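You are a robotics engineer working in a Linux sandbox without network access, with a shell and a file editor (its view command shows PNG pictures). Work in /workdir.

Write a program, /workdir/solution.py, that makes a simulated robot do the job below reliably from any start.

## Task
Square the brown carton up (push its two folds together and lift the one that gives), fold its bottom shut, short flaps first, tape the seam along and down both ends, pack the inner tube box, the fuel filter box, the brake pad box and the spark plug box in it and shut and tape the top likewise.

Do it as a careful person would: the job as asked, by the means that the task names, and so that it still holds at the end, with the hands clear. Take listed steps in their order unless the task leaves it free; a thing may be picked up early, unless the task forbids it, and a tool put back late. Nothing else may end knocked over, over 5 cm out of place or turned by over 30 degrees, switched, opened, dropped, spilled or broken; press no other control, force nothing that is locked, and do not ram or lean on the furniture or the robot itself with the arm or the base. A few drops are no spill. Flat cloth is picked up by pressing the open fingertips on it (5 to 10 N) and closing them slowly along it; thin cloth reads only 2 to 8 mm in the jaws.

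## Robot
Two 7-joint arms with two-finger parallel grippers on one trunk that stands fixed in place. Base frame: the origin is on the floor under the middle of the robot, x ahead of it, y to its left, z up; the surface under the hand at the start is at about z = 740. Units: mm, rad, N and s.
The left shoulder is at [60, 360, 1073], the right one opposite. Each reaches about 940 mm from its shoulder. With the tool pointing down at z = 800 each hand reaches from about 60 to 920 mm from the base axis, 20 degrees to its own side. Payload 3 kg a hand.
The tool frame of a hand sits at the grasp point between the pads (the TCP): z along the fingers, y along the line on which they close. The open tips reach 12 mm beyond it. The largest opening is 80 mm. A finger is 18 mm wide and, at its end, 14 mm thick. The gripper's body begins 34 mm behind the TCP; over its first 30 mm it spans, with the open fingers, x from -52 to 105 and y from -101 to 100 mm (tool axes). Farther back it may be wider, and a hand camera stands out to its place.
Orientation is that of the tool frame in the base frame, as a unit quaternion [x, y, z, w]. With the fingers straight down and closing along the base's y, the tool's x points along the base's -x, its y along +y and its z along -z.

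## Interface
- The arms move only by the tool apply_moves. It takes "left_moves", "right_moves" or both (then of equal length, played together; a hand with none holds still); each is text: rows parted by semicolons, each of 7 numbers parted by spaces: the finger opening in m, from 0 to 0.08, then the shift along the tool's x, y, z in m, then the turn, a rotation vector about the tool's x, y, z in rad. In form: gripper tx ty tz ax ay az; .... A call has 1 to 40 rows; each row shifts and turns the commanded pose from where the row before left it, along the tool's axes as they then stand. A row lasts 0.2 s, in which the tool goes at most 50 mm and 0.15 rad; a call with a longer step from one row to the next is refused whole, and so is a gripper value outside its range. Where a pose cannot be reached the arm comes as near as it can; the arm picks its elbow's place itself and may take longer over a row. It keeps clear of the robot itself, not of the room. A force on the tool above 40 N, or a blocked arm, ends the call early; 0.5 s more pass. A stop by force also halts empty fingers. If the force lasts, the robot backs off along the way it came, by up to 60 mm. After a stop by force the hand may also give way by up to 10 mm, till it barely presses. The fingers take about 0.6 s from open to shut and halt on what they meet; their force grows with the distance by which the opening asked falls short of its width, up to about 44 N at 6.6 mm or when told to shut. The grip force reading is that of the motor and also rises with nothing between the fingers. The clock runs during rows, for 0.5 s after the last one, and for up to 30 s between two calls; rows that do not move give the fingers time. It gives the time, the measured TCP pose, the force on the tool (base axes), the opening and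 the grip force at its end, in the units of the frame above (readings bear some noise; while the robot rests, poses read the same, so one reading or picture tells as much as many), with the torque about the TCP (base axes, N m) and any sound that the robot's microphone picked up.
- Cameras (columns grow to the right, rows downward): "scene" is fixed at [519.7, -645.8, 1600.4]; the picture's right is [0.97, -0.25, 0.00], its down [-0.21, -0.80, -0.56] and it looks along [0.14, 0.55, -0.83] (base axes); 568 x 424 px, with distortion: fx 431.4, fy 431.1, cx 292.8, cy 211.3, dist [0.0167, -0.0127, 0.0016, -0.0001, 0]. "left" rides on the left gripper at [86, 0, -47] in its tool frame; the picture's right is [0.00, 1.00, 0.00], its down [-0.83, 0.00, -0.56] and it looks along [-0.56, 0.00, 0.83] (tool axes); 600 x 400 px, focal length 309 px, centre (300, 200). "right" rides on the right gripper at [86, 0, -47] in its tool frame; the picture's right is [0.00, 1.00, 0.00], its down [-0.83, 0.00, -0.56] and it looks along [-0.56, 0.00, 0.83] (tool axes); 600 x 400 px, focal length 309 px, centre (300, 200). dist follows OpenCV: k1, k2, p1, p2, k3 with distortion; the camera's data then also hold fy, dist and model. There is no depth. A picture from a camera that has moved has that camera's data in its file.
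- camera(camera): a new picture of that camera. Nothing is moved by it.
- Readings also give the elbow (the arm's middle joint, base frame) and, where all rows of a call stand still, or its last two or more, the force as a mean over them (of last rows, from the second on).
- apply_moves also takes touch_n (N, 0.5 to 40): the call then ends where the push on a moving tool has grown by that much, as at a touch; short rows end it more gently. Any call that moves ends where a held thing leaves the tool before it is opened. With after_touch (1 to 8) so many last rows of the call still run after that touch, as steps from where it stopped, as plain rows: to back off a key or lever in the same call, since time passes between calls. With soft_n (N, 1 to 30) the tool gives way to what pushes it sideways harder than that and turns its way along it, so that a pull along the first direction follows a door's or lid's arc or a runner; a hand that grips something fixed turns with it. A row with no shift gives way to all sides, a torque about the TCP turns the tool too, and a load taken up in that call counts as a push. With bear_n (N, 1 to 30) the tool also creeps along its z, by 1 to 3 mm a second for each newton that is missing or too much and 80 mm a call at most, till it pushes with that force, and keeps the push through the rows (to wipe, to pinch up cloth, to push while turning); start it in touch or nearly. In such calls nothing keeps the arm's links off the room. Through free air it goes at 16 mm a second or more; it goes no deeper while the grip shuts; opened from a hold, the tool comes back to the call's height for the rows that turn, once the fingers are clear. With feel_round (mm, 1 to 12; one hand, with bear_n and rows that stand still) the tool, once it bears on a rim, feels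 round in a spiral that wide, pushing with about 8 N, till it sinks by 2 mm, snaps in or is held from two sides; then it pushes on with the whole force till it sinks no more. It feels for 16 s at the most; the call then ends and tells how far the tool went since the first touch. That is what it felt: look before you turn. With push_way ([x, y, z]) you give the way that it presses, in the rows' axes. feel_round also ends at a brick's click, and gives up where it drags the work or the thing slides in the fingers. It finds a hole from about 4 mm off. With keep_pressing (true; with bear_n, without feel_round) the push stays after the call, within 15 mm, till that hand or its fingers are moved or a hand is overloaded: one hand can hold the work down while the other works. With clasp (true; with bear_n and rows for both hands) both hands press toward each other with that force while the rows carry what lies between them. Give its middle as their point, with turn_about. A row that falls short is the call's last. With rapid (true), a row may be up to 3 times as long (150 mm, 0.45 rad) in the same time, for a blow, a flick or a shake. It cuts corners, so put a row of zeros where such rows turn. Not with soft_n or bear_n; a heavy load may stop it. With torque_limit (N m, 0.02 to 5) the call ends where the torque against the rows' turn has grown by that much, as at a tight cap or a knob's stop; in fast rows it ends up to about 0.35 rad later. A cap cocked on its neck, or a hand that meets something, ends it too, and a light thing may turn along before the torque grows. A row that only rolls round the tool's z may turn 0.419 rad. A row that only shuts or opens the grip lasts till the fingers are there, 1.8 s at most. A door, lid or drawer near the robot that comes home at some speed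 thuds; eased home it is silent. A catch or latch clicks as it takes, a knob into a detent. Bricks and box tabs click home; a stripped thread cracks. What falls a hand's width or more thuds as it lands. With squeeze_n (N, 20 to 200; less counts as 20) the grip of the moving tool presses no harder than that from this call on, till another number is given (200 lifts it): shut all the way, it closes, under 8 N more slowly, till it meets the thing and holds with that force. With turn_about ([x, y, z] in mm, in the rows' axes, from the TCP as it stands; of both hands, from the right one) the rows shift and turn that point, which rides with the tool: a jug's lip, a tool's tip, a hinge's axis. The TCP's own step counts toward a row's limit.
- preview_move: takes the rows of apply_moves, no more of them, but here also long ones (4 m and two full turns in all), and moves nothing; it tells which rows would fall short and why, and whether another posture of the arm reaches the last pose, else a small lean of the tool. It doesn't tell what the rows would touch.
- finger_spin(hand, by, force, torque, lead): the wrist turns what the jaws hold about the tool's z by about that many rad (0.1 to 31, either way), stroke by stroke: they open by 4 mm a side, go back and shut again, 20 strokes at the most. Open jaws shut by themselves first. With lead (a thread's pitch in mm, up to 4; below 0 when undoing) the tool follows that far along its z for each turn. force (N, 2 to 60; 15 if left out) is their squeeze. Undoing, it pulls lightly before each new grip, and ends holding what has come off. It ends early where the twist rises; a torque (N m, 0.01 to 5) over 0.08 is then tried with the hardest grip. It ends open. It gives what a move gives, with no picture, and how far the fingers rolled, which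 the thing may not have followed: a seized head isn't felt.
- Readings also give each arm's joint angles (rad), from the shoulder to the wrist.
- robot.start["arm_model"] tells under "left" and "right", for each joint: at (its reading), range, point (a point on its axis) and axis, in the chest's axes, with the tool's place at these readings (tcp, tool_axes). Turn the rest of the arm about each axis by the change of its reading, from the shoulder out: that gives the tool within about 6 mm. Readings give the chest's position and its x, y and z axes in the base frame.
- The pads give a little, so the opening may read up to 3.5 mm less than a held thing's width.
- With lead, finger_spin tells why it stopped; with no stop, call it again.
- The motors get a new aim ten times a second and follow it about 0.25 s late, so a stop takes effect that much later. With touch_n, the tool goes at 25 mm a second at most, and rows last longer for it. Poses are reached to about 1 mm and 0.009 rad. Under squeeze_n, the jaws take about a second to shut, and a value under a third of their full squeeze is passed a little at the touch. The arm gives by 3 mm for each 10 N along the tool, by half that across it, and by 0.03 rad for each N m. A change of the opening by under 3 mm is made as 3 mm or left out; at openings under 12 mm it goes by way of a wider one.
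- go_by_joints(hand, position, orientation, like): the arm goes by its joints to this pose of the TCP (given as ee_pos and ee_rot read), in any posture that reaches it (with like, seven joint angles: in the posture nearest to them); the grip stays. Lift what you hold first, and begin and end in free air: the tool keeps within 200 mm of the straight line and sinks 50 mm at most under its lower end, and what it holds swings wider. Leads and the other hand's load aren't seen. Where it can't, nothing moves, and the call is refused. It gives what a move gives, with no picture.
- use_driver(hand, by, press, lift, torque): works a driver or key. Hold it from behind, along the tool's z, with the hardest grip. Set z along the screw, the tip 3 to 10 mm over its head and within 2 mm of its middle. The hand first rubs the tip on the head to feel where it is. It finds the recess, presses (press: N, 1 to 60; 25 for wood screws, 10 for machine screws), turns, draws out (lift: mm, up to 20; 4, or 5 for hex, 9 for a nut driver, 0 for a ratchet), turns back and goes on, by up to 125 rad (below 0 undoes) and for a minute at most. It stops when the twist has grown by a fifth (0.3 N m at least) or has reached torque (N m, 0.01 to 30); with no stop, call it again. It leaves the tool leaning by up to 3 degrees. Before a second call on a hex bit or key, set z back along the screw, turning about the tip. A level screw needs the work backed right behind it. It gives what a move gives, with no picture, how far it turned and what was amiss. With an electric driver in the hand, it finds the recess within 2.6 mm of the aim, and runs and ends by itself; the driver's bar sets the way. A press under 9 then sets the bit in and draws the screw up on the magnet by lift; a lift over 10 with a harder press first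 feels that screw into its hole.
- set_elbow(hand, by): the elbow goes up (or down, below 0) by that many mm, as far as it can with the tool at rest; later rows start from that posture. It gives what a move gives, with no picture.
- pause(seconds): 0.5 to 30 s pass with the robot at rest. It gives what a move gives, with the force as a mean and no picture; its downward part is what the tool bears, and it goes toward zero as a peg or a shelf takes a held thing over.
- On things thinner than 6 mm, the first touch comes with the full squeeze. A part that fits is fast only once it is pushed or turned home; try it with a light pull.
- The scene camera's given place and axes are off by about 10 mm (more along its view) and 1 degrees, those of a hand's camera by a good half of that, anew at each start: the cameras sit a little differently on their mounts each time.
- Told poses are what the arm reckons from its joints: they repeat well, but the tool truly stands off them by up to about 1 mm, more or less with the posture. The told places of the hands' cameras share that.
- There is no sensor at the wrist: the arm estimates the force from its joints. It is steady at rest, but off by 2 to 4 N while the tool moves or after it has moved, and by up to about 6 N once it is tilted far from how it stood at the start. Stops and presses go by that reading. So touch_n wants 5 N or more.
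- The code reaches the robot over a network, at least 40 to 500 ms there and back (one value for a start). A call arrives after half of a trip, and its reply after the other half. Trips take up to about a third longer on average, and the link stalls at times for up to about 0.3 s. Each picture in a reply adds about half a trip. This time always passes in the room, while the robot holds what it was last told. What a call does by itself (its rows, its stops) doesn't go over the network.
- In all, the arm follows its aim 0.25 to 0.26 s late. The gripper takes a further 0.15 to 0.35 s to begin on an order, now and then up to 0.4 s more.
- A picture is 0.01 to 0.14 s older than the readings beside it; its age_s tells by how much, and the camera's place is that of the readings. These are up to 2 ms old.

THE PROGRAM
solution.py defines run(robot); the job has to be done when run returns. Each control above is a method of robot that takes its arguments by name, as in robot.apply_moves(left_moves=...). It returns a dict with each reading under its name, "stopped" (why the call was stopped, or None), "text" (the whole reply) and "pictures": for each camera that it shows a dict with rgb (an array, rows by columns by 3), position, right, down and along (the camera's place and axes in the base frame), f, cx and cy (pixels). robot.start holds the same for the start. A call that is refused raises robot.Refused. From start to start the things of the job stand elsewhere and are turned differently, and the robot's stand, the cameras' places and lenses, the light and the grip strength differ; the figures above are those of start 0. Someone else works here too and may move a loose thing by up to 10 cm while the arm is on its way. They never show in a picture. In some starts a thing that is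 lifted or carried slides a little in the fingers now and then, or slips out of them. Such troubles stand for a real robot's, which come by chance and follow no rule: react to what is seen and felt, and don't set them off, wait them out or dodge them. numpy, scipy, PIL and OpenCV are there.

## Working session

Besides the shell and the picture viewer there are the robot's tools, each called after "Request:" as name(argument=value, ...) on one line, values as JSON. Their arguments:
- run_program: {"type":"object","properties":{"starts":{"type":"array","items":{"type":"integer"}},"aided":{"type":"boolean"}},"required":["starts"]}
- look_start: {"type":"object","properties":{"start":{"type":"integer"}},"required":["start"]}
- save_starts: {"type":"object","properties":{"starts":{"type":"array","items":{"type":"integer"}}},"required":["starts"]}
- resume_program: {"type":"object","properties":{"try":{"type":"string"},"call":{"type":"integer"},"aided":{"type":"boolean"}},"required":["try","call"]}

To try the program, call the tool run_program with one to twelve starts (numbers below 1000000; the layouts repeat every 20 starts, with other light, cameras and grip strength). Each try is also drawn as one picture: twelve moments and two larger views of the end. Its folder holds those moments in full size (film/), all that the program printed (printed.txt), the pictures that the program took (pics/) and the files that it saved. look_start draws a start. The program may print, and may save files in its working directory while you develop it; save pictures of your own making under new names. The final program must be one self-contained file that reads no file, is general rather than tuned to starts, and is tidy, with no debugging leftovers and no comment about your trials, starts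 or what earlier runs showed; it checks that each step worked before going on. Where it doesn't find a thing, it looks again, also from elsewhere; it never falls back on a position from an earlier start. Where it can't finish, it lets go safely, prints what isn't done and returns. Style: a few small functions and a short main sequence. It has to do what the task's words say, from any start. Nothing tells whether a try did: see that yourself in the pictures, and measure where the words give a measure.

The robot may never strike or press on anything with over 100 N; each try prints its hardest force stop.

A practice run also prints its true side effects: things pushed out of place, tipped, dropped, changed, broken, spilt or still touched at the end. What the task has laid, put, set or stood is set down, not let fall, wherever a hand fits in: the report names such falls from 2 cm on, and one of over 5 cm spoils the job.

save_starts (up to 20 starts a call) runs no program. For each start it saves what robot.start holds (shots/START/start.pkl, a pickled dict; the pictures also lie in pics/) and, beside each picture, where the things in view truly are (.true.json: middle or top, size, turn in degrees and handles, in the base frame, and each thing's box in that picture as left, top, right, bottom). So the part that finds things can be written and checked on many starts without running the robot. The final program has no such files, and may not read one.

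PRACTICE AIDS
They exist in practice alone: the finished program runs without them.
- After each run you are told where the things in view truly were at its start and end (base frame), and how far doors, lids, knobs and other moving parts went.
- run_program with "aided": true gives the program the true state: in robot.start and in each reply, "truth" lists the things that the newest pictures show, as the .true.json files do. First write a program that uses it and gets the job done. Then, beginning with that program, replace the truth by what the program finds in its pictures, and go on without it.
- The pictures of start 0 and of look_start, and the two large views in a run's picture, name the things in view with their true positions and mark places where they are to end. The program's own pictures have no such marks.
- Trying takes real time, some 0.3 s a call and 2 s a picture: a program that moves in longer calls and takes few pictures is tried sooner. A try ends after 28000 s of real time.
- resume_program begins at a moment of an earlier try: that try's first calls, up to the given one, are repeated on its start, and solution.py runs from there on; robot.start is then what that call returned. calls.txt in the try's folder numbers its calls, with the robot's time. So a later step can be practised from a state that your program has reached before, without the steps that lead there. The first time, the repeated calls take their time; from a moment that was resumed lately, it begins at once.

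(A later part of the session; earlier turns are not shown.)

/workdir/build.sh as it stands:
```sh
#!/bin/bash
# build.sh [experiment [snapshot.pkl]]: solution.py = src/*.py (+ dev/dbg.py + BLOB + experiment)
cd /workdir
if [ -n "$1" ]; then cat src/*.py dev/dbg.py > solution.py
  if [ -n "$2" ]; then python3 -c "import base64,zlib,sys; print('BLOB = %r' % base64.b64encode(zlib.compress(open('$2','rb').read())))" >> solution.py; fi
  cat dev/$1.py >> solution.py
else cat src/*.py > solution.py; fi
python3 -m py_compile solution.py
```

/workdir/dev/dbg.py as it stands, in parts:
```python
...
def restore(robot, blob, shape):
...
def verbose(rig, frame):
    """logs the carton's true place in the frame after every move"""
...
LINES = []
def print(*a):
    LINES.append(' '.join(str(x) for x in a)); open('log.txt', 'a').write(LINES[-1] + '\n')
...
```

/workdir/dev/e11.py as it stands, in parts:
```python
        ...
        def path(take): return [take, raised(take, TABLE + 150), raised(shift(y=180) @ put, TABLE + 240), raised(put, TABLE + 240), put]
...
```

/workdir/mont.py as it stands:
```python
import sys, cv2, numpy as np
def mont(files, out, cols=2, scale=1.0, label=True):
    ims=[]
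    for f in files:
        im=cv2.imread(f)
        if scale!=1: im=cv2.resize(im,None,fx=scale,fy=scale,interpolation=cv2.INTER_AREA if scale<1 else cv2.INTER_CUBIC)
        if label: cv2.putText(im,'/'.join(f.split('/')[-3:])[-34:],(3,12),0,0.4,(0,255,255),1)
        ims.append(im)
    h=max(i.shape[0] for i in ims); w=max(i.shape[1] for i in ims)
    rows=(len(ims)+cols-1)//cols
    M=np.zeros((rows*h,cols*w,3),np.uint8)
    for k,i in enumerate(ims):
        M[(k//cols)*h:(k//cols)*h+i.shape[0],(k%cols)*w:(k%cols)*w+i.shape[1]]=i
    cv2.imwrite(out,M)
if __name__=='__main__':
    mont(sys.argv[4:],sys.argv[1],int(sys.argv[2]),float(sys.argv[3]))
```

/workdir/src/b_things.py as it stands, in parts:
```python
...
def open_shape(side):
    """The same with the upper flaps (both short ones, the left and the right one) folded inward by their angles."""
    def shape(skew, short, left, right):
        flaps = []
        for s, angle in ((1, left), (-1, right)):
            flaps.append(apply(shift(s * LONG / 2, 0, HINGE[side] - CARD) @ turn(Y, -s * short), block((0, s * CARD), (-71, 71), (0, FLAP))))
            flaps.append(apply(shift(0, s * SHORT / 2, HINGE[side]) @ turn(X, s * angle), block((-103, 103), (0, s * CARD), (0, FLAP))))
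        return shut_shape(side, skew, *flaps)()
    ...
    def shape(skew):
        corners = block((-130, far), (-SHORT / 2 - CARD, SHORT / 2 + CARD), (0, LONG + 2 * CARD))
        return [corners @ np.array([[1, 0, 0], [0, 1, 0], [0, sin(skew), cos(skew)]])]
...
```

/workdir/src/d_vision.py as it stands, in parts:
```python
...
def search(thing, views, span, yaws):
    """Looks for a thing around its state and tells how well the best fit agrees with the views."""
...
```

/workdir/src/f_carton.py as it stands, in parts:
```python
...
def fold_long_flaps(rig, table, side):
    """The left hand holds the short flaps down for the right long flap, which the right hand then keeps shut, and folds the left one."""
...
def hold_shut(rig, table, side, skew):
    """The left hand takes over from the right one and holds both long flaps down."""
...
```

View /workdir/runs/089_start131/film.png

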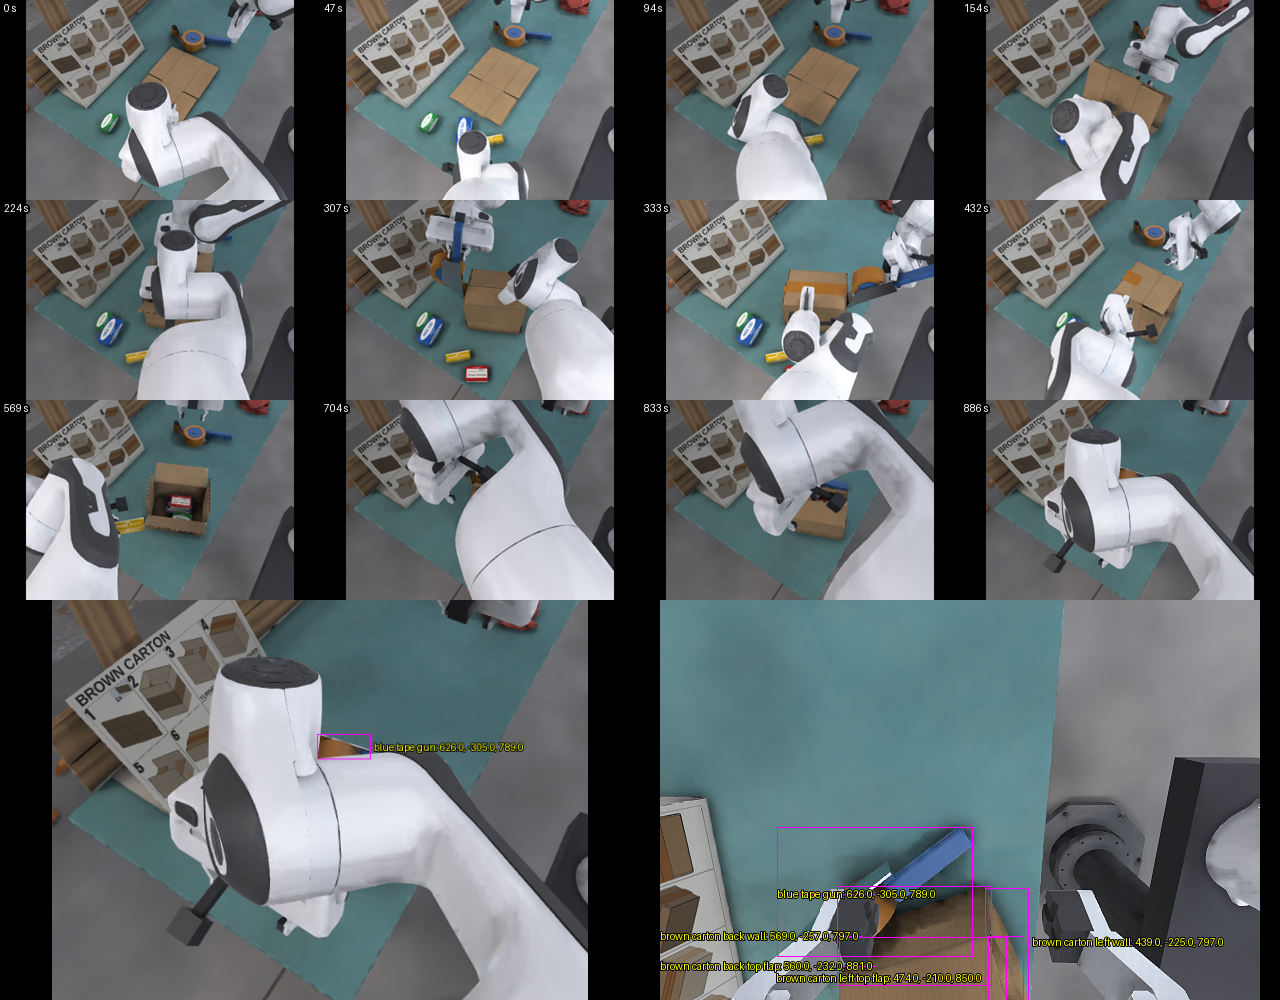

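```bash
cd /workdir && sed -n '325,400p' runs/089_start131/calls.txt | cut -c1-160; ls runs/089_start131/pics | tail -30; ls runs/089_start131/film
```

```text
325 645.7 s apply_moves
326 645.8 s camera
327 651.1 s apply_moves
328 651.2 s camera
329 652.3 s apply_moves
330 654.4 s apply_moves
331 656.1 s apply_moves
332 657.9 s apply_moves
333 662.2 s apply_moves
334 663.7 s apply_moves
335 665.1 s apply_moves
336 666.5 s apply_moves
337 669.1 s apply_moves
338 671.3 s apply_moves
339 671.4 s camera
340 671.5 s camera
341 675.2 s apply_moves
342 678.8 s apply_moves
343 678.9 s camera
344 679.0 s camera
345 686.5 s apply_moves
346 690.1 s apply_moves
347 690.2 s camera
348 690.5 s camera
349 694.1 s apply_moves
350 697.8 s apply_moves
351 697.8 s camera
352 698.0 s camera
353 700.8 s apply_moves
354 704.4 s apply_moves
355 708.0 s apply_moves
356 708.0 s camera
357 708.2 s camera
358 711.9 s apply_moves
359 715.5 s apply_moves
360 715.5 s camera
361 715.7 s camera
362 723.0 s apply_moves
363 726.6 s apply_moves
364 726.7 s camera
365 726.9 s camera
366 730.5 s apply_moves
367 734.1 s apply_moves
368 734.2 s camera
369 734.4 s camera
370 737.2 s apply_moves
371 740.8 s apply_moves
372 744.4 s apply_moves
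373 744.5 s camera
374 744.6 s camera
375 748.3 s apply_moves
376 751.9 s apply_moves
377 752.0 s camera
378 752.1 s camera
379 759.5 s apply_moves
380 763.1 s apply_moves
381 763.2 s camera
382 763.4 s camera
383 767.0 s apply_moves
384 770.6 s apply_moves
385 770.7 s camera
386 770.9 s camera
387 773.6 s apply_moves
388 777.2 s apply_moves
389 780.8 s apply_moves
390 780.9 s camera
391 781.0 s camera
392 784.7 s apply_moves
393 788.3 s apply_moves
394 788.4 s camera
395 788.6 s camera
396 796.0 s apply_moves
397 799.6 s apply_moves
398 799.7 s camera
399 799.9 s camera
400 803.5 s apply_moves
458_left.json
458_left.png
459_right.json
459_right.png
463_left.json
463_left.png
464_right.json
464_right.png
467_left.json
467_left.png
468_right.json
468_right.png
472_left.json
472_left.png
473_right.json
473_right.png
476_left.json
476_left.png
477_right.json
477_right.png
480_left.json
480_left.png
481_right.json
481_right.png
485_left.json
485_left.png
486_right.json
486_right.png
489_scene.json
489_scene.png
00_0s.png
01_47s.png
02_94s.png
03_154s.png
04_224s.png
05_307s.png
06_333s.png
07_432s.png
08_569s.png
09_704s.png
10_833s.png
11_886s.png
```

```bash
cd /workdir && p=runs/089_start131/pics; python3 mont.py v/a.png 3 0.8 $p/339_left.png $p/340_right.png $p/343_left.png $p/344_right.png $p/347_left.png $p/348_right.png $p/351_left.png $p/352_right.png $p/328_right.png; grep -n "stopped" runs/089_start131/log.txt
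```

```text
14:   #43 t=90 stopped in row 11 (left hand): the force on the tool passed its limit at 40 N (the readings are from after the stop); the commanded pose is now the measured one
18:   #49 t=99 stopped in row 11 (left hand): the force on the tool passed its limit at 40 N (the readings are from after the stop); the commanded pose is now the measured one
84:   #275 t=551 stopped in row 8 (left hand): the force on the tool changed by as much as was asked; the commanded pose now lies on the row's line, as far along as the tool got
98:   #333 t=662 heard: thud / stopped in row 16 (right hand): the held thing left the tool; the commanded pose is now the measured one
99:Shutting the top: stopped in row 16 (right hand): the held thing left the tool; the commanded pose is now the measured one.[ WARN:0@0.009] global loadsave.cpp:275 findDecoder imread_('runs/089_start131/pics/339_left.png'): can't open/read file: check file path/integrity
Traceback (most recent call last):
  File "/workdir/mont.py", line 16, in <module>
    mont(sys.argv[4:],sys.argv[1],int(sys.argv[2]),float(sys.argv[3]))
    ~~~~^^^^^^^^^^^^^^^^^^^^^^^^^^^^^^^^^^^^^^^^^^^^^^^^^^^^^^^^^^^^^^
  File "/workdir/mont.py", line 6, in mont
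    if scale!=1: im=cv2.resize(im,None,fx=scale,fy=scale,interpolation=cv2.INTER_AREA if scale<1 else cv2.INTER_CUBIC)
                    ~~~~~~~~~~^^^^^^^^^^^^^^^^^^^^^^^^^^^^^^^^^^^^^^^^^^^^^^^^^^^^^^^^^^^^^^^^^^^^^^^^^^^^^^^^^^^^^^^^
cv2.error: OpenCV(4.12.0) /io/opencv/modules/imgproc/src/resize.cpp:4208: error: (-215:Assertion failed) !ssize.empty() in function 'resize'
```

View /workdir/v/a.png

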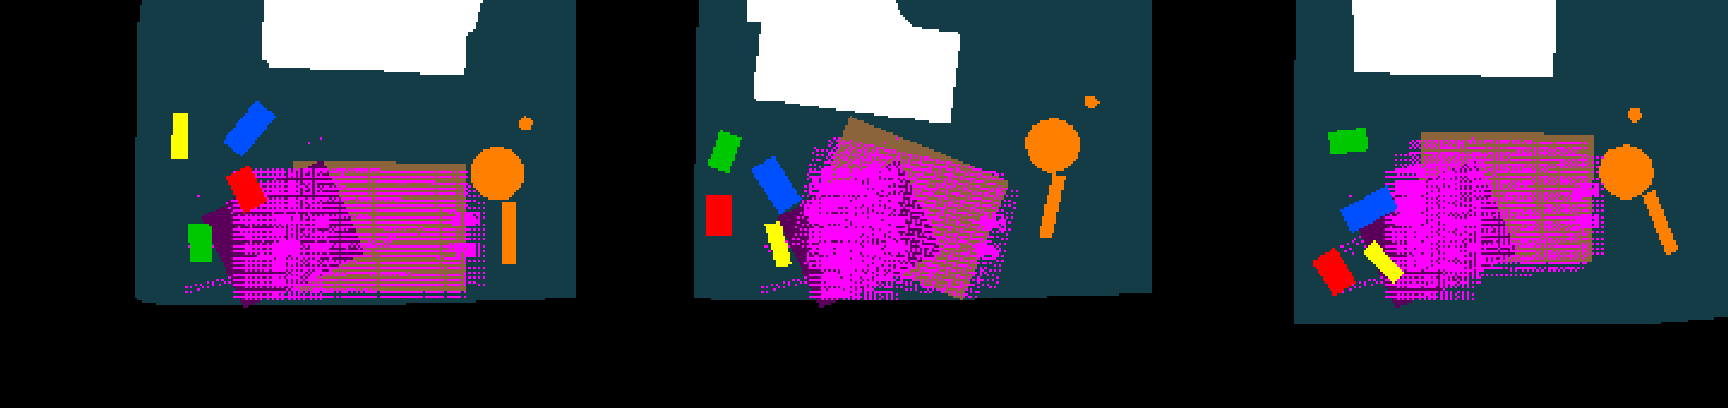

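```bash
cd /workdir && p=runs/089_start131/pics; ls $p | grep png | tr '\n' ' '; head -24 runs/089_start131/log.txt
```

```text
000_left.png 000_right.png 000_scene.png 002_left.png 003_right.png 006_left.png 007_right.png 009_left.png 010_right.png 016_right.png 021_right.png 024_left.png 029_left.png 034_left.png 039_left.png 044_left.png 049_left.png 051_left.png 056_left.png 059_left.png 064_left.png 067_left.png 072_left.png 078_left.png 079_right.png 084_left.png 085_right.png 089_left.png 090_right.png 104_left.png 105_right.png 126_left.png 127_right.png 136_left.png 137_right.png 146_left.png 147_right.png 169_right.png 171_right.png 181_scene.png 183_scene.png 185_scene.png 189_scene.png 191_scene.png 193_scene.png 195_scene.png 197_scene.png 199_scene.png 206_right.png 208_left.png 211_left.png 214_left.png 215_right.png 226_left.png 227_right.png 243_left.png 244_right.png 261_left.png 262_right.png 270_left.png 271_right.png 276_left.png 286_left.png 291_left.png 295_left.png 307_left.png 310_left.png 318_left.png 322_left.png 333_left.png 336_left.png 337_right.png 348_left.png 349_right.png 369_right.png 371_right.png 383_left.png 384_right.png 387_left.png 388_right.png 391_left.png 392_right.png 395_left.png 396_right.png 401_left.png 402_right.png 405_left.png 406_right.png 409_left.png 410_right.png 413_left.png 414_right.png 419_left.png 420_right.png 423_left.png 424_right.png 427_left.png 428_right.png 431_left.png 432_right.png 436_left.png 437_right.png 441_left.png 442_right.png 445_left.png 446_right.png 449_left.png 450_right.png 454_left.png 455_right.png 458_left.png 459_right.png 463_left.png 464_right.png 467_left.png 468_right.png 472_left.png 473_right.png 476_left.png 477_right.png 480_left.png 481_right.png 485_left.png 486_right.png 489_scene.png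   #13 t=28 see tape True 0.95 was [ 690.7 -589.1   21.7] is [ 689.4 -586.2   22.2] true [ 658. -611.   22.   29.    0.] 
  #17 t=35 see tape True 0.95 was [ 698.4 -620.    22.2] is [ 701.  -618.4   22.2] true [ 669. -644.   22.   29.    0.] 
== shove tape gun True [ 10.3 -29.3   0.5]
  #19 t=41 see brake True 0.94 was [481.2  16.7  32.7] is [481.7  17.3  32.8] true [481.  16.  33.  11.   0.] 
  #23 t=48 see brake True 0.94 was [481.7  52.3  32.8] is [481.3  50.2  32.8] true [482.  50.  33.  11.   0.] 
== shove brake pad box True [ 0.1 33.5  0.1]
  #27 t=55 see inner True 0.95 was [611.4 -55.7 -62.9] is [612.1 -55.3 -62.9] true [611. -56. -63.  22.   0.] 
  #31 t=63 see inner True 0.92 was [668.6   1.3 -62.9] is [717.7 -34.  -80.5] true [717. -35. -80.  22.   0.] 
== shove inner tube box True [106.4  21.7 -17.6]
  #35 t=74 see inner True 0.91 was [717.7 -34.  -80.5] is [717.2 -35.2 -80.1] true [717. -35. -80.  22.   0.] 
  #39 t=81 see inner True 0.91 was [717.2  14.8 -80.1] is [719.7  -5.4 -78.6] true [718.  -5. -81.  22.   0.] 
== shove inner tube box True [ 2.  28.6  1.9]
  #41 t=84 see inner True 0.91 was [719.7  -5.4 -78.6] is [718.2  -5.3 -80.5] true [718.  -5. -81.  22.   0.] 
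   #43 t=90 stopped in row 11 (left hand): the force on the tool passed its limit at 40 N (the readings are from after the stop); the commanded pose is now the measured one
  #45 t=91 see inner True 0.91 was [718.2  14.7 -80.5] is [720.7   3.  -79.5] true [719.   3. -81.  22.   0.] 
== shove inner tube box True [ 0.9  8.4 -0.9]
  #47 t=94 see inner True 0.91 was [720.7   3.  -79.5] is [719.6   3.4 -80.7] true [719.   3. -81.  22.   0.] 
   #49 t=99 stopped in row 11 (left hand): the force on the tool passed its limit at 40 N (the readings are from after the stop); the commanded pose is now the measured one
  #51 t=100 see inner True 0.90 was [719.6  23.4 -80.7] is [722.2  15.5 -80.8] true [721.  15. -81.  22.   0.] 
== shove inner tube box True [ 1.6 12.5 -1.3]
  #53 t=108 see spark True 0.93 was [503.6 -84.8  43.7] is [503.9 -84.1  43.6] true [ 504.  -85. -136.   13.    0.] 
  #57 t=118 see spark True 0.93 was [573.9  37.1  43.6] is [574.   35.6  43.6] true [ 574.   35. -136.   13.    0.] 
== shove spark plug box True [ 70.4 120.5  -0.1]
== make_room  done at call 57 t=118
```

```bash
cd /workdir && p=runs/089_start131/pics; python3 mont.py v/a.png 3 0.8 $p/383_left.png $p/384_right.png $p/387_left.png $p/388_right.png $p/392_right.png $p/396_right.png $p/034_left.png $p/039_left.png $p/049_left.png
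```

```text
(no output)
```

View /workdir/v/a.png

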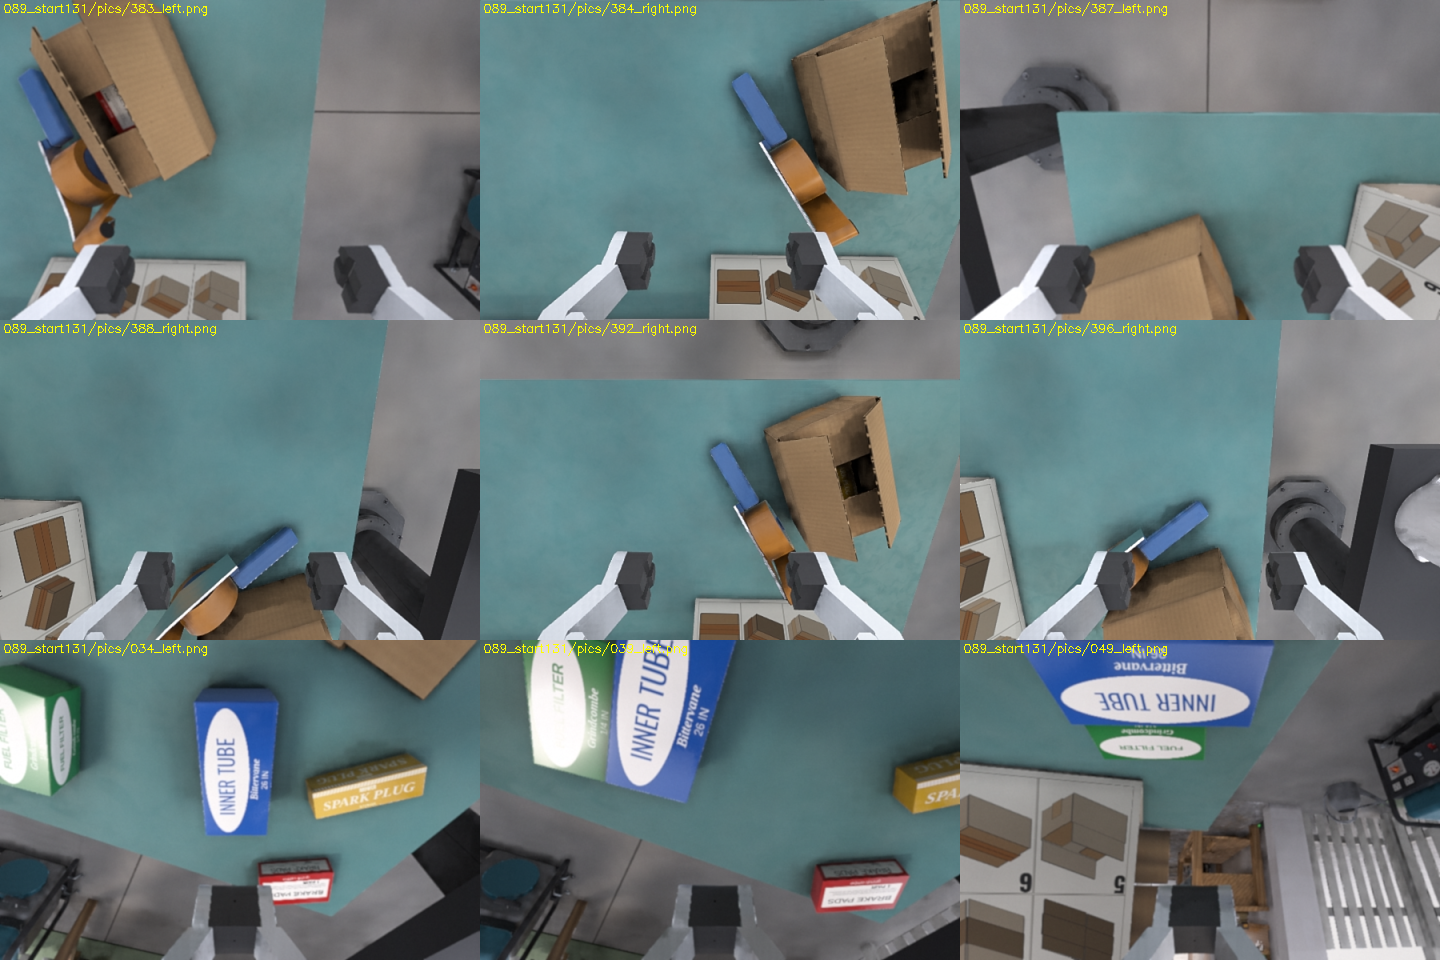

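```bash
cd /workdir && cat > dev/peeks.py <<'EOF'
# montage of the tape peeks of some runs: the pairs of left pictures that follow a right picture
import sys, glob, os, re, cv2, numpy as np
rows = []
for run in sys.argv[1:]:
    names = sorted(glob.glob('runs/%s/pics/*.png' % run)); cams = [re.search(r'_(\w+)\.png', os.path.basename(n)).group(1) for n in names]
    ims = []
    for i in range(len(names) - 3):
        if cams[i:i + 4] == ['left', 'left', 'left', 'right'] and cams[i - 1] == 'right' and i > 20:
            pair = [cv2.imread(n) for n in names[i:i + 2]]
            hsv = cv2.cvtColor(pair[0], cv2.COLOR_BGR2HSV)
            if ((hsv[120:280, 200:400, 0] > 5) & (hsv[120:280, 200:400, 0] < 25)).mean() > 0.4:
                for n, im in zip(names[i:i + 2], pair):
                    im = im[40:360, 120:480].copy(); cv2.putText(im, run[4:] + ' ' + os.path.basename(n)[:3], (3, 14), 0, 0.5, (0, 255, 255), 1); ims.append(im)
    ims = (ims[:2] + ims[-2:] if len(ims) > 4 else ims + [np.zeros((320, 360, 3), np.uint8)] * 4)[:4]
    rows.append(np.hstack(ims))
out = np.vstack(rows); s = min(1, 1300 / out.shape[0], 0.85)
cv2.imwrite('v/a.png', cv2.resize(out, None, fx=s, fy=s, interpolation=cv2.INTER_AREA))
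EOF
python3 dev/peeks.py 089_start120 089_start122 089_start134 089_start135 089_start136
```

```text
(no output)
```

View /workdir/v/a.png

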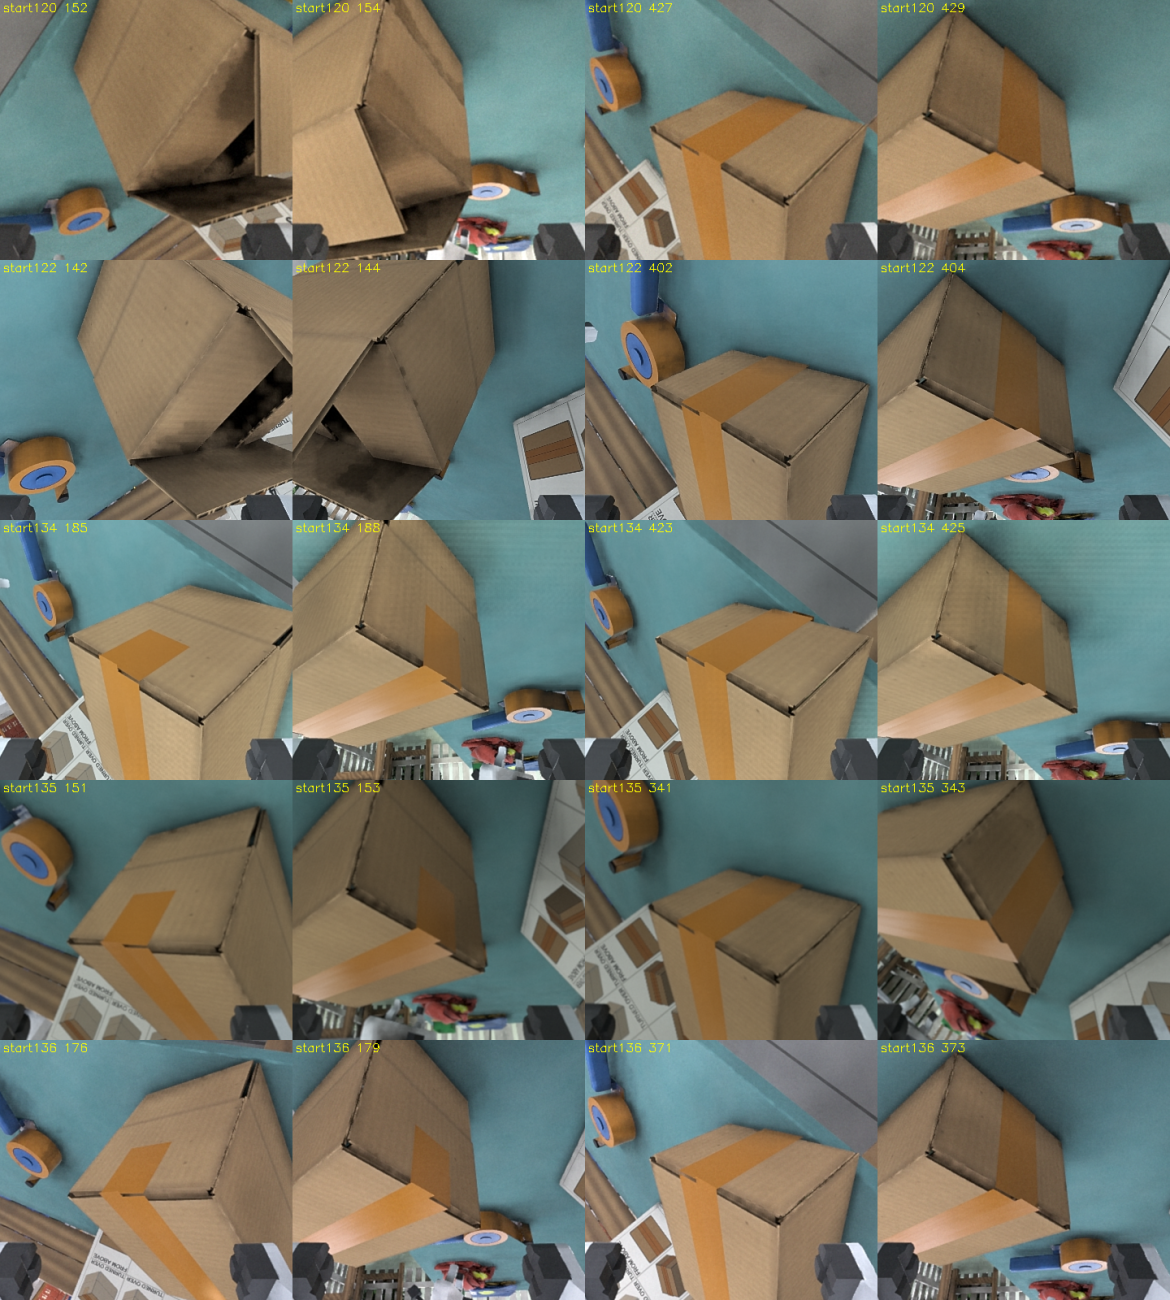

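```bash
cd /workdir && grep -v "^  #[0-9]* \[" runs/089_start122/log.txt | grep -v "heard: rip" | cut -c1-230 | sed -n '1,48p'; echo; grep -n -A14 "spread_flaps top" runs/089_start134/log.txt | cut -c1-200
```

```text
  #22 t=41 see tape True 0.96 was [ 589.7 -443.4    0.2] is [ 589.9 -442.1    0.2] true [ 554. -452.    0.   29.    0.] 
  #26 t=49 see tape True 0.96 was [ 589.9 -492.1    0.2] is [ 591.7 -490.2    0.2] true [ 555. -500.    0.   29.    0.] 
== shove tape gun True [  2.  -46.7   0. ]
== make_room  done at call 26 t=49
  #30 t=57 see carton True 0.73 was [ 519.8 -170.6   -3.4] is [ 519.9 -172.7   -3.6] true [ 522.5 -141.   -93. ] lw=2
  #42 t=86 see carton True 0.85 was [ 550.  -201.2    0. ] is [ 551.2 -210.    -0.3   28.1] true None lw=62
== square_up  done at call 42 t=86
  #58 t=132 see carton True 0.82 was [ 550.  -201.2   20. ] is [ 549.5 -204.1   22.1    5.6    1.3    0.    -4. ] true [ 549.5 -202.5 -158. ] lw=85
  #58 t=132 see carton False 0.08 was [ 551.2 -210.    -0.3] is [ 551.2 -210.    -0.3   28.1] true None 
== flip stand done at call 58 t=132
== straighten bottom done at call 58 t=132
  #71 t=156 see carton True 0.78 was [ 549.5 -204.1   22.1] is [ 550.8 -205.1   22.5    5.3    0.1  -53.4  -56.2] true [ 550.  -204.5 -158. ] bbf=-55 fbf=-55 lw=83
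  #71 t=156 see carton True 0.74 was [ 549.5 -204.1   22.1] is [ 549.3 -205.4   22.6    7.8    0.4    0.     0. ] true None 
== spread_flaps bottom done at call 71 t=156
  #80 t=176 see carton True 0.89 was [ 550.8 -205.1   22.5] is [ 552.3 -204.    23.9    3.4   64.4  -53.8  -56. ] true [ 552. -204. -156.] bbf=-55 fbf=-55 lbf=59 lw=85 rbf=60
== crease_short_flaps bottom done at call 80 t=176
== fold_long_flaps bottom done at call 93 t=210
  #101 t=222 see carton True 0.70 was [ 552.3 -204.    23.9] is [ 517.2 -160.8   38.3] true [ 518.5 -159.5 -146. ] bbf=58 fbf=9 ftf=2 lbf=87 lw=89 rbf=88
  #101 t=222 see carton True 0.82 was [ 552.3 -204.    23.9] is [ 524.4 -156.1   38.1    9.6   57.5  -47.4  -53.5] true None 
  #101 t=222 see carton True 0.88 was [ 552.3 -204.    23.9] is [ 517.3 -160.6   38.3    3.5   41.5  -52.    62.4] true None 
  #101 t=222 see carton True 0.67 was [ 552.3 -204.    23.9] is [ 519.5 -159.1   38.2    5.5   58.    53.    44.4] true None 
Shutting the bottom: the flaps are not shut.
== bring_gun_home False done at call 112 t=242
  #120 t=257 see carton True 0.85 was [ 517.3 -160.6   38.3] is [ 513.1 -153.7   33.     1.6   58.     6.3   32.7] true [ 512.5 -151.  -148. ] bbf=32 fbf=9 ftf=2 lbf=83 lw=88 rbf=87
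  #120 t=257 see carton True 0.79 was [ 517.3 -160.6   38.3] is [ 511.  -155.3   33.1    3.1    4.6   -9.4  -51.2] true None 
  #120 t=257 see carton True 0.63 was [ 517.3 -160.6   38.3] is [ 511.2 -155.    33.2    3.2   58.   -50.7  -51.1] true None 
  #120 t=257 see carton False 0.27 was [ 517.3 -160.6   38.3] is [ 517.3 -160.6   38.3    3.4   58.   -52.    45. ] true None 
  #120 t=257 see carton True 0.85 was [ 517.3 -160.6   38.3] is [ 513.1 -153.7   33.     1.6   58.     6.3   32.7] true None 
  #120 t=257 see carton False 0.21 was [ 517.3 -160.6   38.3] is [ 517.3 -160.6   38.3    3.4   85.    80.    80. ] true None 
== fold_long_flaps bottom done at call 127 t=280
  #135 t=294 see carton True 0.94 was [ 513.1 -153.7   33. ] is [ 509.1 -148.4   35.3] true [ 512. -150. -147.] bbf=90 btf=2 fbf=90 lbf=90 lw=88
== hold_shut bottom done at call 135 t=294
  #137 t=299 see tape True 0.81 was [ 590.7 -492.    -0. ] is [ 590.2 -492.5    0.1] true [ 555. -500.    0.   29.    0.] 
== take_gun  done at call 141 t=308
   #159 t=347 heard: snap
== tape_seam bottom done at call 162 t=354
  #169 t=368 see tape True 0.81 was [ 590.2 -492.5    0.1] is [ 589.2 -493.8    0.3] true [ 554. -501.    0.   29.    0.] 
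== bring_gun_home False done at call 169 t=368
  #179 t=388 see carton True 0.96 was [ 509.1 -148.4   35.3] is [ 511.5 -149.1   35.7] true [ 512. -148. -146.] bbf=90 fbf=90 lbf=90 lw=88 rbf=90
  #190 t=411 see carton True 0.88 was [ 550.  -201.2   14. ] is [ 559.3 -199.7   13.8] true [ 560. -199. -166.] bbf=90 fbf=90 lbf=90 lw=88 rbf=90
== straighten bottom done at call 190 t=411
  #208 t=452 see carton True 0.92 was [ 550.  -201.2    0. ] is [ 547.  -197.8   -1.9   -2.4] true [ 551.  -202.5  -90. ] bbf=90 fbf=90 lbf=90 lw=88 rbf=90
== flip tip done at call 208 t=452
  #224 t=492 see carton True 0.98 was [ 550.  -201.2   25. ] is [ 548.3 -202.5   25.9   -1.9    0.4   -0.4   -2.5] true [ 548.5 -201.5   25. ] bbf=90 fbf=90 lbf=90 lw=88 rbf=90
== flip right done at call 224 t=492
== straighten top done at call 224 t=492
  #235 t=512 see carton True 0.94 was [ 548.3 -202.5   25.9] is [ 548.1 -204.3   26.5   -2.     1.   -53.5  -52.9] true [ 549. -203.   26.] bbf=90 btf=-56 fbf=90 ftf=-55 lbf=90 lw=88
== spread_flaps top done at call 235 t=512

65:== spread_flaps top done at call 223 t=459
66-  #225 t=465 see inner True 0.95 was [823.8 -28.4 -15.7] is [804.9 -20.4 -14.7] true [806. -21. -15.  22.   0.] 
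67-Trying again: the inner tube box is not in the fingers.
68-  #229 t=477 see inner True 0.94 was [804.9 -20.4 -14.7] is [803.3 -22.  -14. ] true [806. -21. -15.  22.   0.] 
69-  #233 t=483 see inner True 0.93 was [808.5 -41.3 -14. ] is [808.9 -37.7 -16.8] true [812. -37. -17.  22.   0.] 
70-== shove inner tube box True [  4.1 -17.3  -2.1]
71-Trying again: the inner tube box is not in the fingers.
72-  #237 t=492 see inner True 0.95 was [808.9 -37.7 -16.8] is [810.7 -36.4 -17.3] true [812. -37. -17.  22.   0.] 
73-  #245 t=508 see inner True 0.91 was [ 582.2 -198.5   25.1] is [ 581.5 -202.9   25.8] true [ 583. -203.   25.   29.    0.] 
74-== pack_box inner tube box done at call 245 t=508
75-  #247 t=511 see fuel True 0.92 was [600.2  64.  -15.3] is [599.9  64.5 -15. ] true [601.  64. 165.  20.   0.] 
76-   #252 t=523 stopped in row 8 (left hand): the force on the tool changed by as much as was asked; the commanded pose now lies on the row's line, as far along as the tool got
77-  #255 t=527 see fuel True 0.81 was [ 547.  -159.8   25.1] is [ 541.6 -156.9   23.4] true [ 543. -158. -158.   27.    5.] 
78-== pack_box fuel filter box done at call 255 t=527
79-  #257 t=531 see brake True 0.94 was [672.6  76.  -70.4] is [672.1  74.2 -70.4] true [674.  76. -71.  11.   0.] 
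```

```bash
cd /workdir && cat dev/e21.py dev/e22.py; ls runs/089_start122/*.pkl | head -12
cat > dev/e23.py <<'EOF'
def run(robot):
    rig, table = restore(robot, BLOB, open_shape('bottom'))
    verbose(rig, table.carton.frame)
    try:
        fold_long_flaps(rig, table, 'bottom')
        hold_shut(rig, table, 'bottom', 3.4)
    except Exception: print(traceback.format_exc()[-300:])
EOF
./build.sh e23 runs/089_start122/snap_80.pkl
```

```text
def run(robot):
    rig = Rig(robot); table = Table(rig); table.survey(); gun = table.gun; print('home', gun.state)
    go = rig.go
    def logged(*a, **k):
        go(*a, **k)
        if rig.jaw['right'] == 0:
            rig.robot.T = {}; rig.robot.camera(camera='scene'); g = rig.robot.T.get('blue tape gun')
            print(' #%d' % rig.robot.n, rig.pose('right')[:3, 3], 'w%.1f' % rig.width('right'), rig.force('right'), g and (g['centre'], g['yaw'], g['tilt'], g['handles']))
    rig.go = logged
    try:
        way = grasp(rig, table, 'right', gun, [[hang_pose(1, -X, *p) for p in GUN_UP]], HANDLE, 20)
        for T in [between(way[0], way[1], s) for s in (0.3, 0.6, 0.8)] + way[1:]: rig.go(20, right=gun.frame @ T)
        there = table.home @ shift(-100, -26) @ turn(Z, 200) @ shift(30, 0)
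        down = [there @ hang_pose(-1, X, *p) for p in GUN_DOWN]
        rig.travel('right', down, 0)
        for T in down[1:]: rig.go(15, 0.08, right=T)
        rig.grip(right=60); rig.move(right=shift(z=100) @ rig.aim['right'])
    except Trouble as why: print('TROUBLE', why, rig.width('right'))
    try: bring_gun_home(rig, table)
    except Exception: print('Error', traceback.format_exc()[-600:])
    builtins.print('\n'.join(l[:200] for l in LINES))
def run(robot):
    rig = Rig(robot)
    for h in HANDS:
        T, P, A = rig.arm[h].forward(rig.joints(h)); builtins.print(h, list(rig.joints(h)), 'tcp', T[:3, 3], 'z', np.round(T[:3, 2] * 10), 'x', np.round(T[:3, 0] * 10), 'elbow', P[3], 'wrist', P[5], 'ease %.2f' % rig.arm[h].ease(rig.joints(h)))
    builtins.print(apart(rig)); robot.camera(camera='scene')
runs/089_start122/snap_112.pkl
runs/089_start122/snap_127.pkl
runs/089_start122/snap_135.pkl
runs/089_start122/snap_141.pkl
runs/089_start122/snap_162.pkl
runs/089_start122/snap_169.pkl
runs/089_start122/snap_190.pkl
runs/089_start122/snap_208.pkl
runs/089_start122/snap_224.pkl
runs/089_start122/snap_235.pkl
runs/089_start122/snap_245.pkl
runs/089_start122/snap_26.pkl
```

Request:
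resume_program(try="089_start122", call=80, aided=true)

```text
start 122: the program ran to its end; ended at 228 s after 39 calls; force stops 0; side effects: pc carton back bottom is still touched; pc carton front bottom is still touched; picture: runs/090_start122/film.png
truly, at the start (base frame, mm): brown carton middle [527.0, -66.0, 742.0], turned -93.0 degrees; inner tube box middle [639.0, 152.0, 762.0], turned 21.0 degrees; brown carton inside top [478.0, -63.0, 818.0], turned -93.0 degrees; fuel filter box middle [365.0, 144.0, 760.0], turned 107.0 degrees; brake pad box middle [503.0, 235.0, 751.0], turned 24.0 degrees; spark plug box middle [467.0, 138.0, 753.0], turned -35.0 degrees; brown carton back wall middle [518.0, -216.0, 751.0], turned to 178.0 degrees (shut 90.0, open 0.0); brown carton back bottom flap middle [424.0, -210.0, 751.0], turned to 0.0 degrees (shut 90.0, open 0.0); brown carton back top flap middle [612.0, -221.0, 751.0], turned to 0.0 degrees (shut 90.0, open 0.0); brown carton front bottom flap middle [433.0, -60.0, 742.0], turned to 0.0 degrees (shut 90.0, open 0.0); brown carton left wall middle [529.0, -36.0, 748.0], turned to 2.0 degrees (shut 90.0, open 0.0); brown carton front top flap middle [621.0, -72.0, 742.0], turned to 0.0 degrees (shut 90.0, open 0.0); brown carton left bottom flap middle [439.0, -30.0, 748.0], turned to 0.0 degrees (shut 90.0, open 0.0); blue tape gun middle [554.0, -452.0, 769.0], turned 0.0 degrees; brown carton left top flap middle [619.0, -41.0, 748.0], turned to 0.0 degrees (shut 90.0, open 0.0); leaflet middle [869.0, -82.0, 873.0], turned -101.0 degrees
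truly, at the end (base frame, mm): brown carton middle [501.0, -84.0, 870.0], turned -156.0 degrees; inner tube box middle [639.0, 152.0, 762.0], turned 21.0 degrees; fuel filter box middle [365.0, 144.0, 760.0], turned 107.0 degrees; brake pad box middle [503.0, 235.0, 751.0], turned 24.0 degrees; spark plug box middle [467.0, 138.0, 753.0], turned -35.0 degrees; brown carton back bottom flap middle [551.0, -194.0, 947.0], turned to 57.3 degrees (shut 90.0, open 0.0); brown carton back wall middle [565.0, -223.0, 871.0], turned to 90.1 degrees (shut 90.0, open 0.0); brown carton right wall middle [436.0, -198.0, 871.0], turned to 89.8 degrees (shut 90.0, open 0.0); brown carton front bottom flap middle [514.0, -112.0, 947.0], turned to 56.0 degrees (shut 90.0, open 0.0); brown carton left bottom flap middle [595.0, -125.0, 924.0], turned to 87.5 degrees (shut 90.0, open 0.0); brown carton right top flap middle [436.0, -198.0, 781.0], turned to 0.1 degrees (shut 90.0, open 0.0); brown carton back top flap middle [565.0, -224.0, 778.0], turned to 0.2 degrees (shut 90.0, open 0.0); brown carton left wall middle [630.0, -109.0, 871.0], turned to 89.8 degrees (shut 90.0, open 0.0); brown carton front top flap middle [505.0, -91.0, 777.0], turned to 11.4 degrees (shut 90.0, open 0.0); brown carton left top flap middle [631.0, -110.0, 781.0], turned to -0.0 degrees (shut 90.0, open 0.0); blue tape gun middle [555.0, -500.0, 769.0], turned 0.0 degrees
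truly, parts that move: brown carton back wall turns from 90 (shut) to 0 (open) degrees: 178 at the start, 74.4 to 178 on the way, 90.1 at the end; brown carton back bottom flap turns from 90 (shut) to 0 (open) degrees: 0 at the start, -54.9 to 83.2 on the way, 57.3 at the end; brown carton back top flap turns from 90 (shut) to 0 (open) degrees: 0 at the start, -1.3 to 1 on the way, 0.2 at the end; brown carton front bottom flap turns from 90 (shut) to 0 (open) degrees: 0 at the start, -55.1 to 56 on the way, 56 at the end; brown carton left wall turns from 90 (shut) to 0 (open) degrees: 2 at the start, 2 to 105.6 on the way, 89.8 at the end; brown carton front top flap turns from 90 (shut) to 0 (open) degrees: 0 at the start, 0 to 11.5 on the way, 11.4 at the end; brown carton left bottom flap turns from 90 (shut) to 0 (open) degrees: 0 at the start, 0 to 89.9 on the way, 87.5 at the end; brown carton left top flap turns from 90 (shut) to 0 (open) degrees: 0 at the start, 0 to 0 on the way, -0 at the end
```

```bash
cd /workdir && cat runs/090_start122/log.txt | cut -c1-220
```

```text
 #1 r[ -17 -245  306] c[ 6.5 77. ] y-156.0 bbf=-55 fbf=-55 lbf=59 lw=85 rbf=60 | L[ 1.5 -0.6  1.3] R[0.7 0.3 0.2] 
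 #3 r[  46 -166  254] c[ 6.5 77. ] y-156.0 bbf=-55 fbf=-55 lbf=59 lw=85 rbf=60 | L[ 1.1 -0.   2.1] R[1.2 1.7 0.6] 
 #4 l[  0  47 259] c[ 6.5 77. ] y-156.0 bbf=-55 fbf=-55 lbf=59 lw=85 rbf=60 | L[ 0.2 -1.1  1.2] R[ 0.6  1.3 -0.4] 
 #5 l[  0  48 223] c[13.3 75.1] y-157.0 bbf=-55 fbf=-55 lbf=70 lw=83 rbf=66 | L[-0.2  0.3  3.4] R[0.6 1.4 0. ] 
 #6 l[  0  47 210] c[14.2 74.7] y-157.0 bbf=-55 fbf=-55 lbf=79 lw=83 rbf=77 | L[0.  0.3 4.3] R[0.6 1.5 0. ] 
 #7 l[  0  47 205] c[12.3 75.5] y-156.0 bbf=-55 fbf=-55 lbf=82 lw=85 rbf=82 | L[ 1.8 -0.7 20.2] R[0.6 1.5 0. ] 
 #8 r[  46 -167  215] c[12.1 80. ] y-156.0 bbf=-55 fbf=-55 ftf=2 lbf=90 lw=87 rbf=90 | L[2.  0.1 5.8] R[0.4 2.2 0.7] 
 #9 r[ 46 -36 217] c[11.6 81.3] y-156.0 bbf=69 fbf=-55 ftf=3 lbf=90 lw=87 rbf=90 | L[1.6 2.8 3.5] R[ 0.4 -1.9  5.1] hh29 wh34
 #10 r[ 46 -32 208] c[11.1 82.6] y-156.0 bbf=82 fbf=-55 ftf=4 lbf=90 lw=87 rbf=90 | L[1.6 2.3 3.8] R[ 0.  -2.4  6.5] hh21 wh36
 #11 l[  0 120 298] c[11.5 83.5] y-156.0 bbf=83 fbf=-55 ftf=4 lbf=89 lw=87 rbf=90 | L[ 0.6  0.2 -0.5] R[ 0.5 -0.6  5.4] 
 #12 l[-10 167 214] c[11.5 83.5] y-155.0 bbf=83 fbf=-55 ftf=4 lbf=89 lw=87 rbf=90 | L[ 1.4 -1.1  4.7] R[1.8 1.8 5.9] 
 #13 l[-10  71 319] c[11.5 83.5] y-155.0 bbf=83 fbf=12 ftf=2 lbf=89 lw=87 rbf=90 | L[ 1.2 -1.7  1.2] R[0.  1.7 5.1] 
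== fold_long_flaps bottom done at call 13 t=213
 #14 l[ -9  71 318] c[11.5 83.5] y-155.0 bbf=83 fbf=12 ftf=2 lbf=89 lw=87 rbf=90 | L[ 1.  -1.7  1.1] R[0.3 1.6 5. ] 
 #16 l[-59  38 305] c[ 4.  91.2] y-155.0 bbf=81 fbf=12 ftf=3 lbf=89 lw=89 rbf=89 | L[1.1 0.4 1.7] R[0.4 1.7 5.9] hf42 hh48
 #17 l[-60  37 249] c[  5.6 124.4] y-158.0 bbf=47 fbf=50 lbf=87 lw=90 rbf=87 | L[-0.1 -1.2  8. ] R[1.8 1.8 3.4] hh37
 #18 l[-60  -2 202] c[  2.1 131.4] y-156.0 bbf=57 fbf=56 lbf=88 lw=90 rbf=88 | L[ 2.2  0.5 16.6] R[2.2 1.3 0.1] hh10 wf49
 #19 r[ 45 -91 286] c[  2.1 131.4] y-156.0 bbf=57 fbf=56 ftf=12 lbf=88 lw=90 rbf=88 | L[ 2.3  0.7 16.1] R[ 1.5  2.  -0.4] 
 #20 r[ -16 -245  289] c[  1.7 130.5] y-156.0 bbf=57 fbf=56 ftf=11 lbf=88 lw=90 rbf=88 | L[ 2.3  1.3 16.4] R[ 1.2  2.  -0.6] 
  #21 t=227 see carton True 0.70 was [ 552.3 -204.    23.9] is [ 532.  -151.4   29. ] true [ 533.  -153.5 -156. ] bbf=57 fbf=56 ftf=11 lbf=88 lw=90
  #21 t=227 see carton True 0.92 was [ 552.3 -204.    23.9] is [ 538.6 -148.6   29.     8.6   63.   -79.  -425.1] true None 
  #21 t=227 see carton True 0.92 was [ 552.3 -204.    23.9] is [ 538.6 -148.7   29.     8.6   58.   -51.    45. ] true None 
  #21 t=227 see carton True 0.91 was [ 552.3 -204.    23.9] is [ 535.4 -150.2   29.2    6.2   58.    45.    45. ] true None 

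    out = f(rig, table, *a, **k); snapshot(rig, table, name + ' ' + ' '.join(str(getattr(x, 'name', x)) for x in a[:1] if not isinstance(x, np.ndarray))); return out
  File "solution.py", line 1180, in hold_shut
    raise Trouble('the flaps are not shut')
<run_path>.Trouble: the flaps are not shut
```

View /workdir/runs/090_start122/film.png

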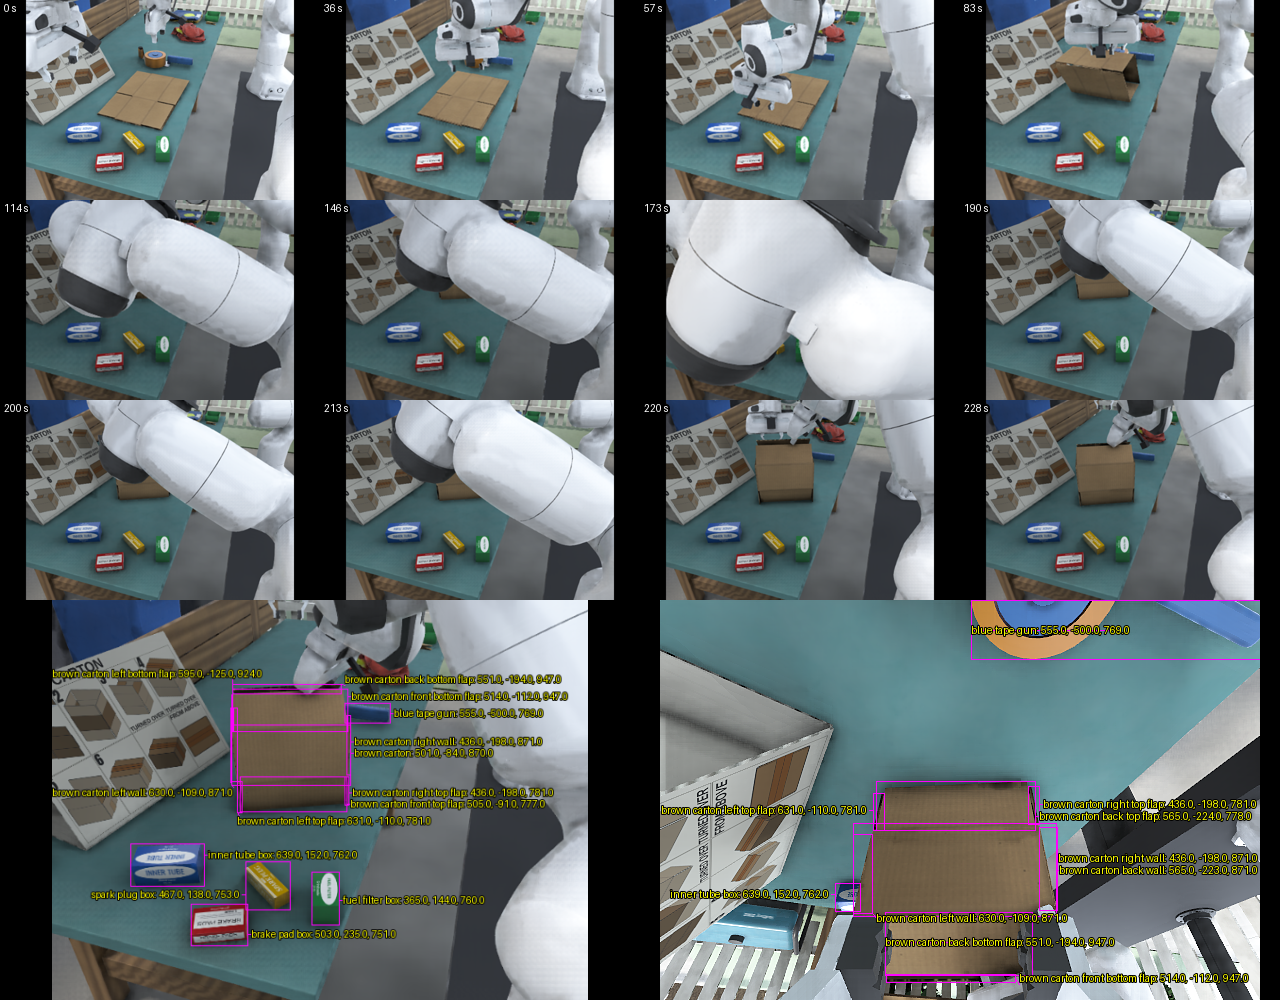

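```bash
cd /workdir && cat > dev/e23.py <<'EOF'
def run(robot):
    rig, table = restore(robot, BLOB, open_shape('bottom'))
    go = rig.go
    def split(*a, **k):
        if list(k) == ['left'] and np.ndim(k['left']) == 3 and len(k['left']) > 10:
            for part in (k['left'][:5], k['left'][5:7], k['left'][7:9], k['left'][9:]): go(*a, left=part)
        else: go(*a, **k)
    rig.go = split
    verbose(rig, table.carton.frame)
    try:
        fold_long_flaps(rig, table, 'bottom')
    except Exception: print(traceback.format_exc()[-300:])
    builtins.print('\n'.join(l[:200] for l in LINES[-8:]))
EOF
./build.sh e23 runs/089_start122/snap_80.pkl
```

```text
(no output)
```

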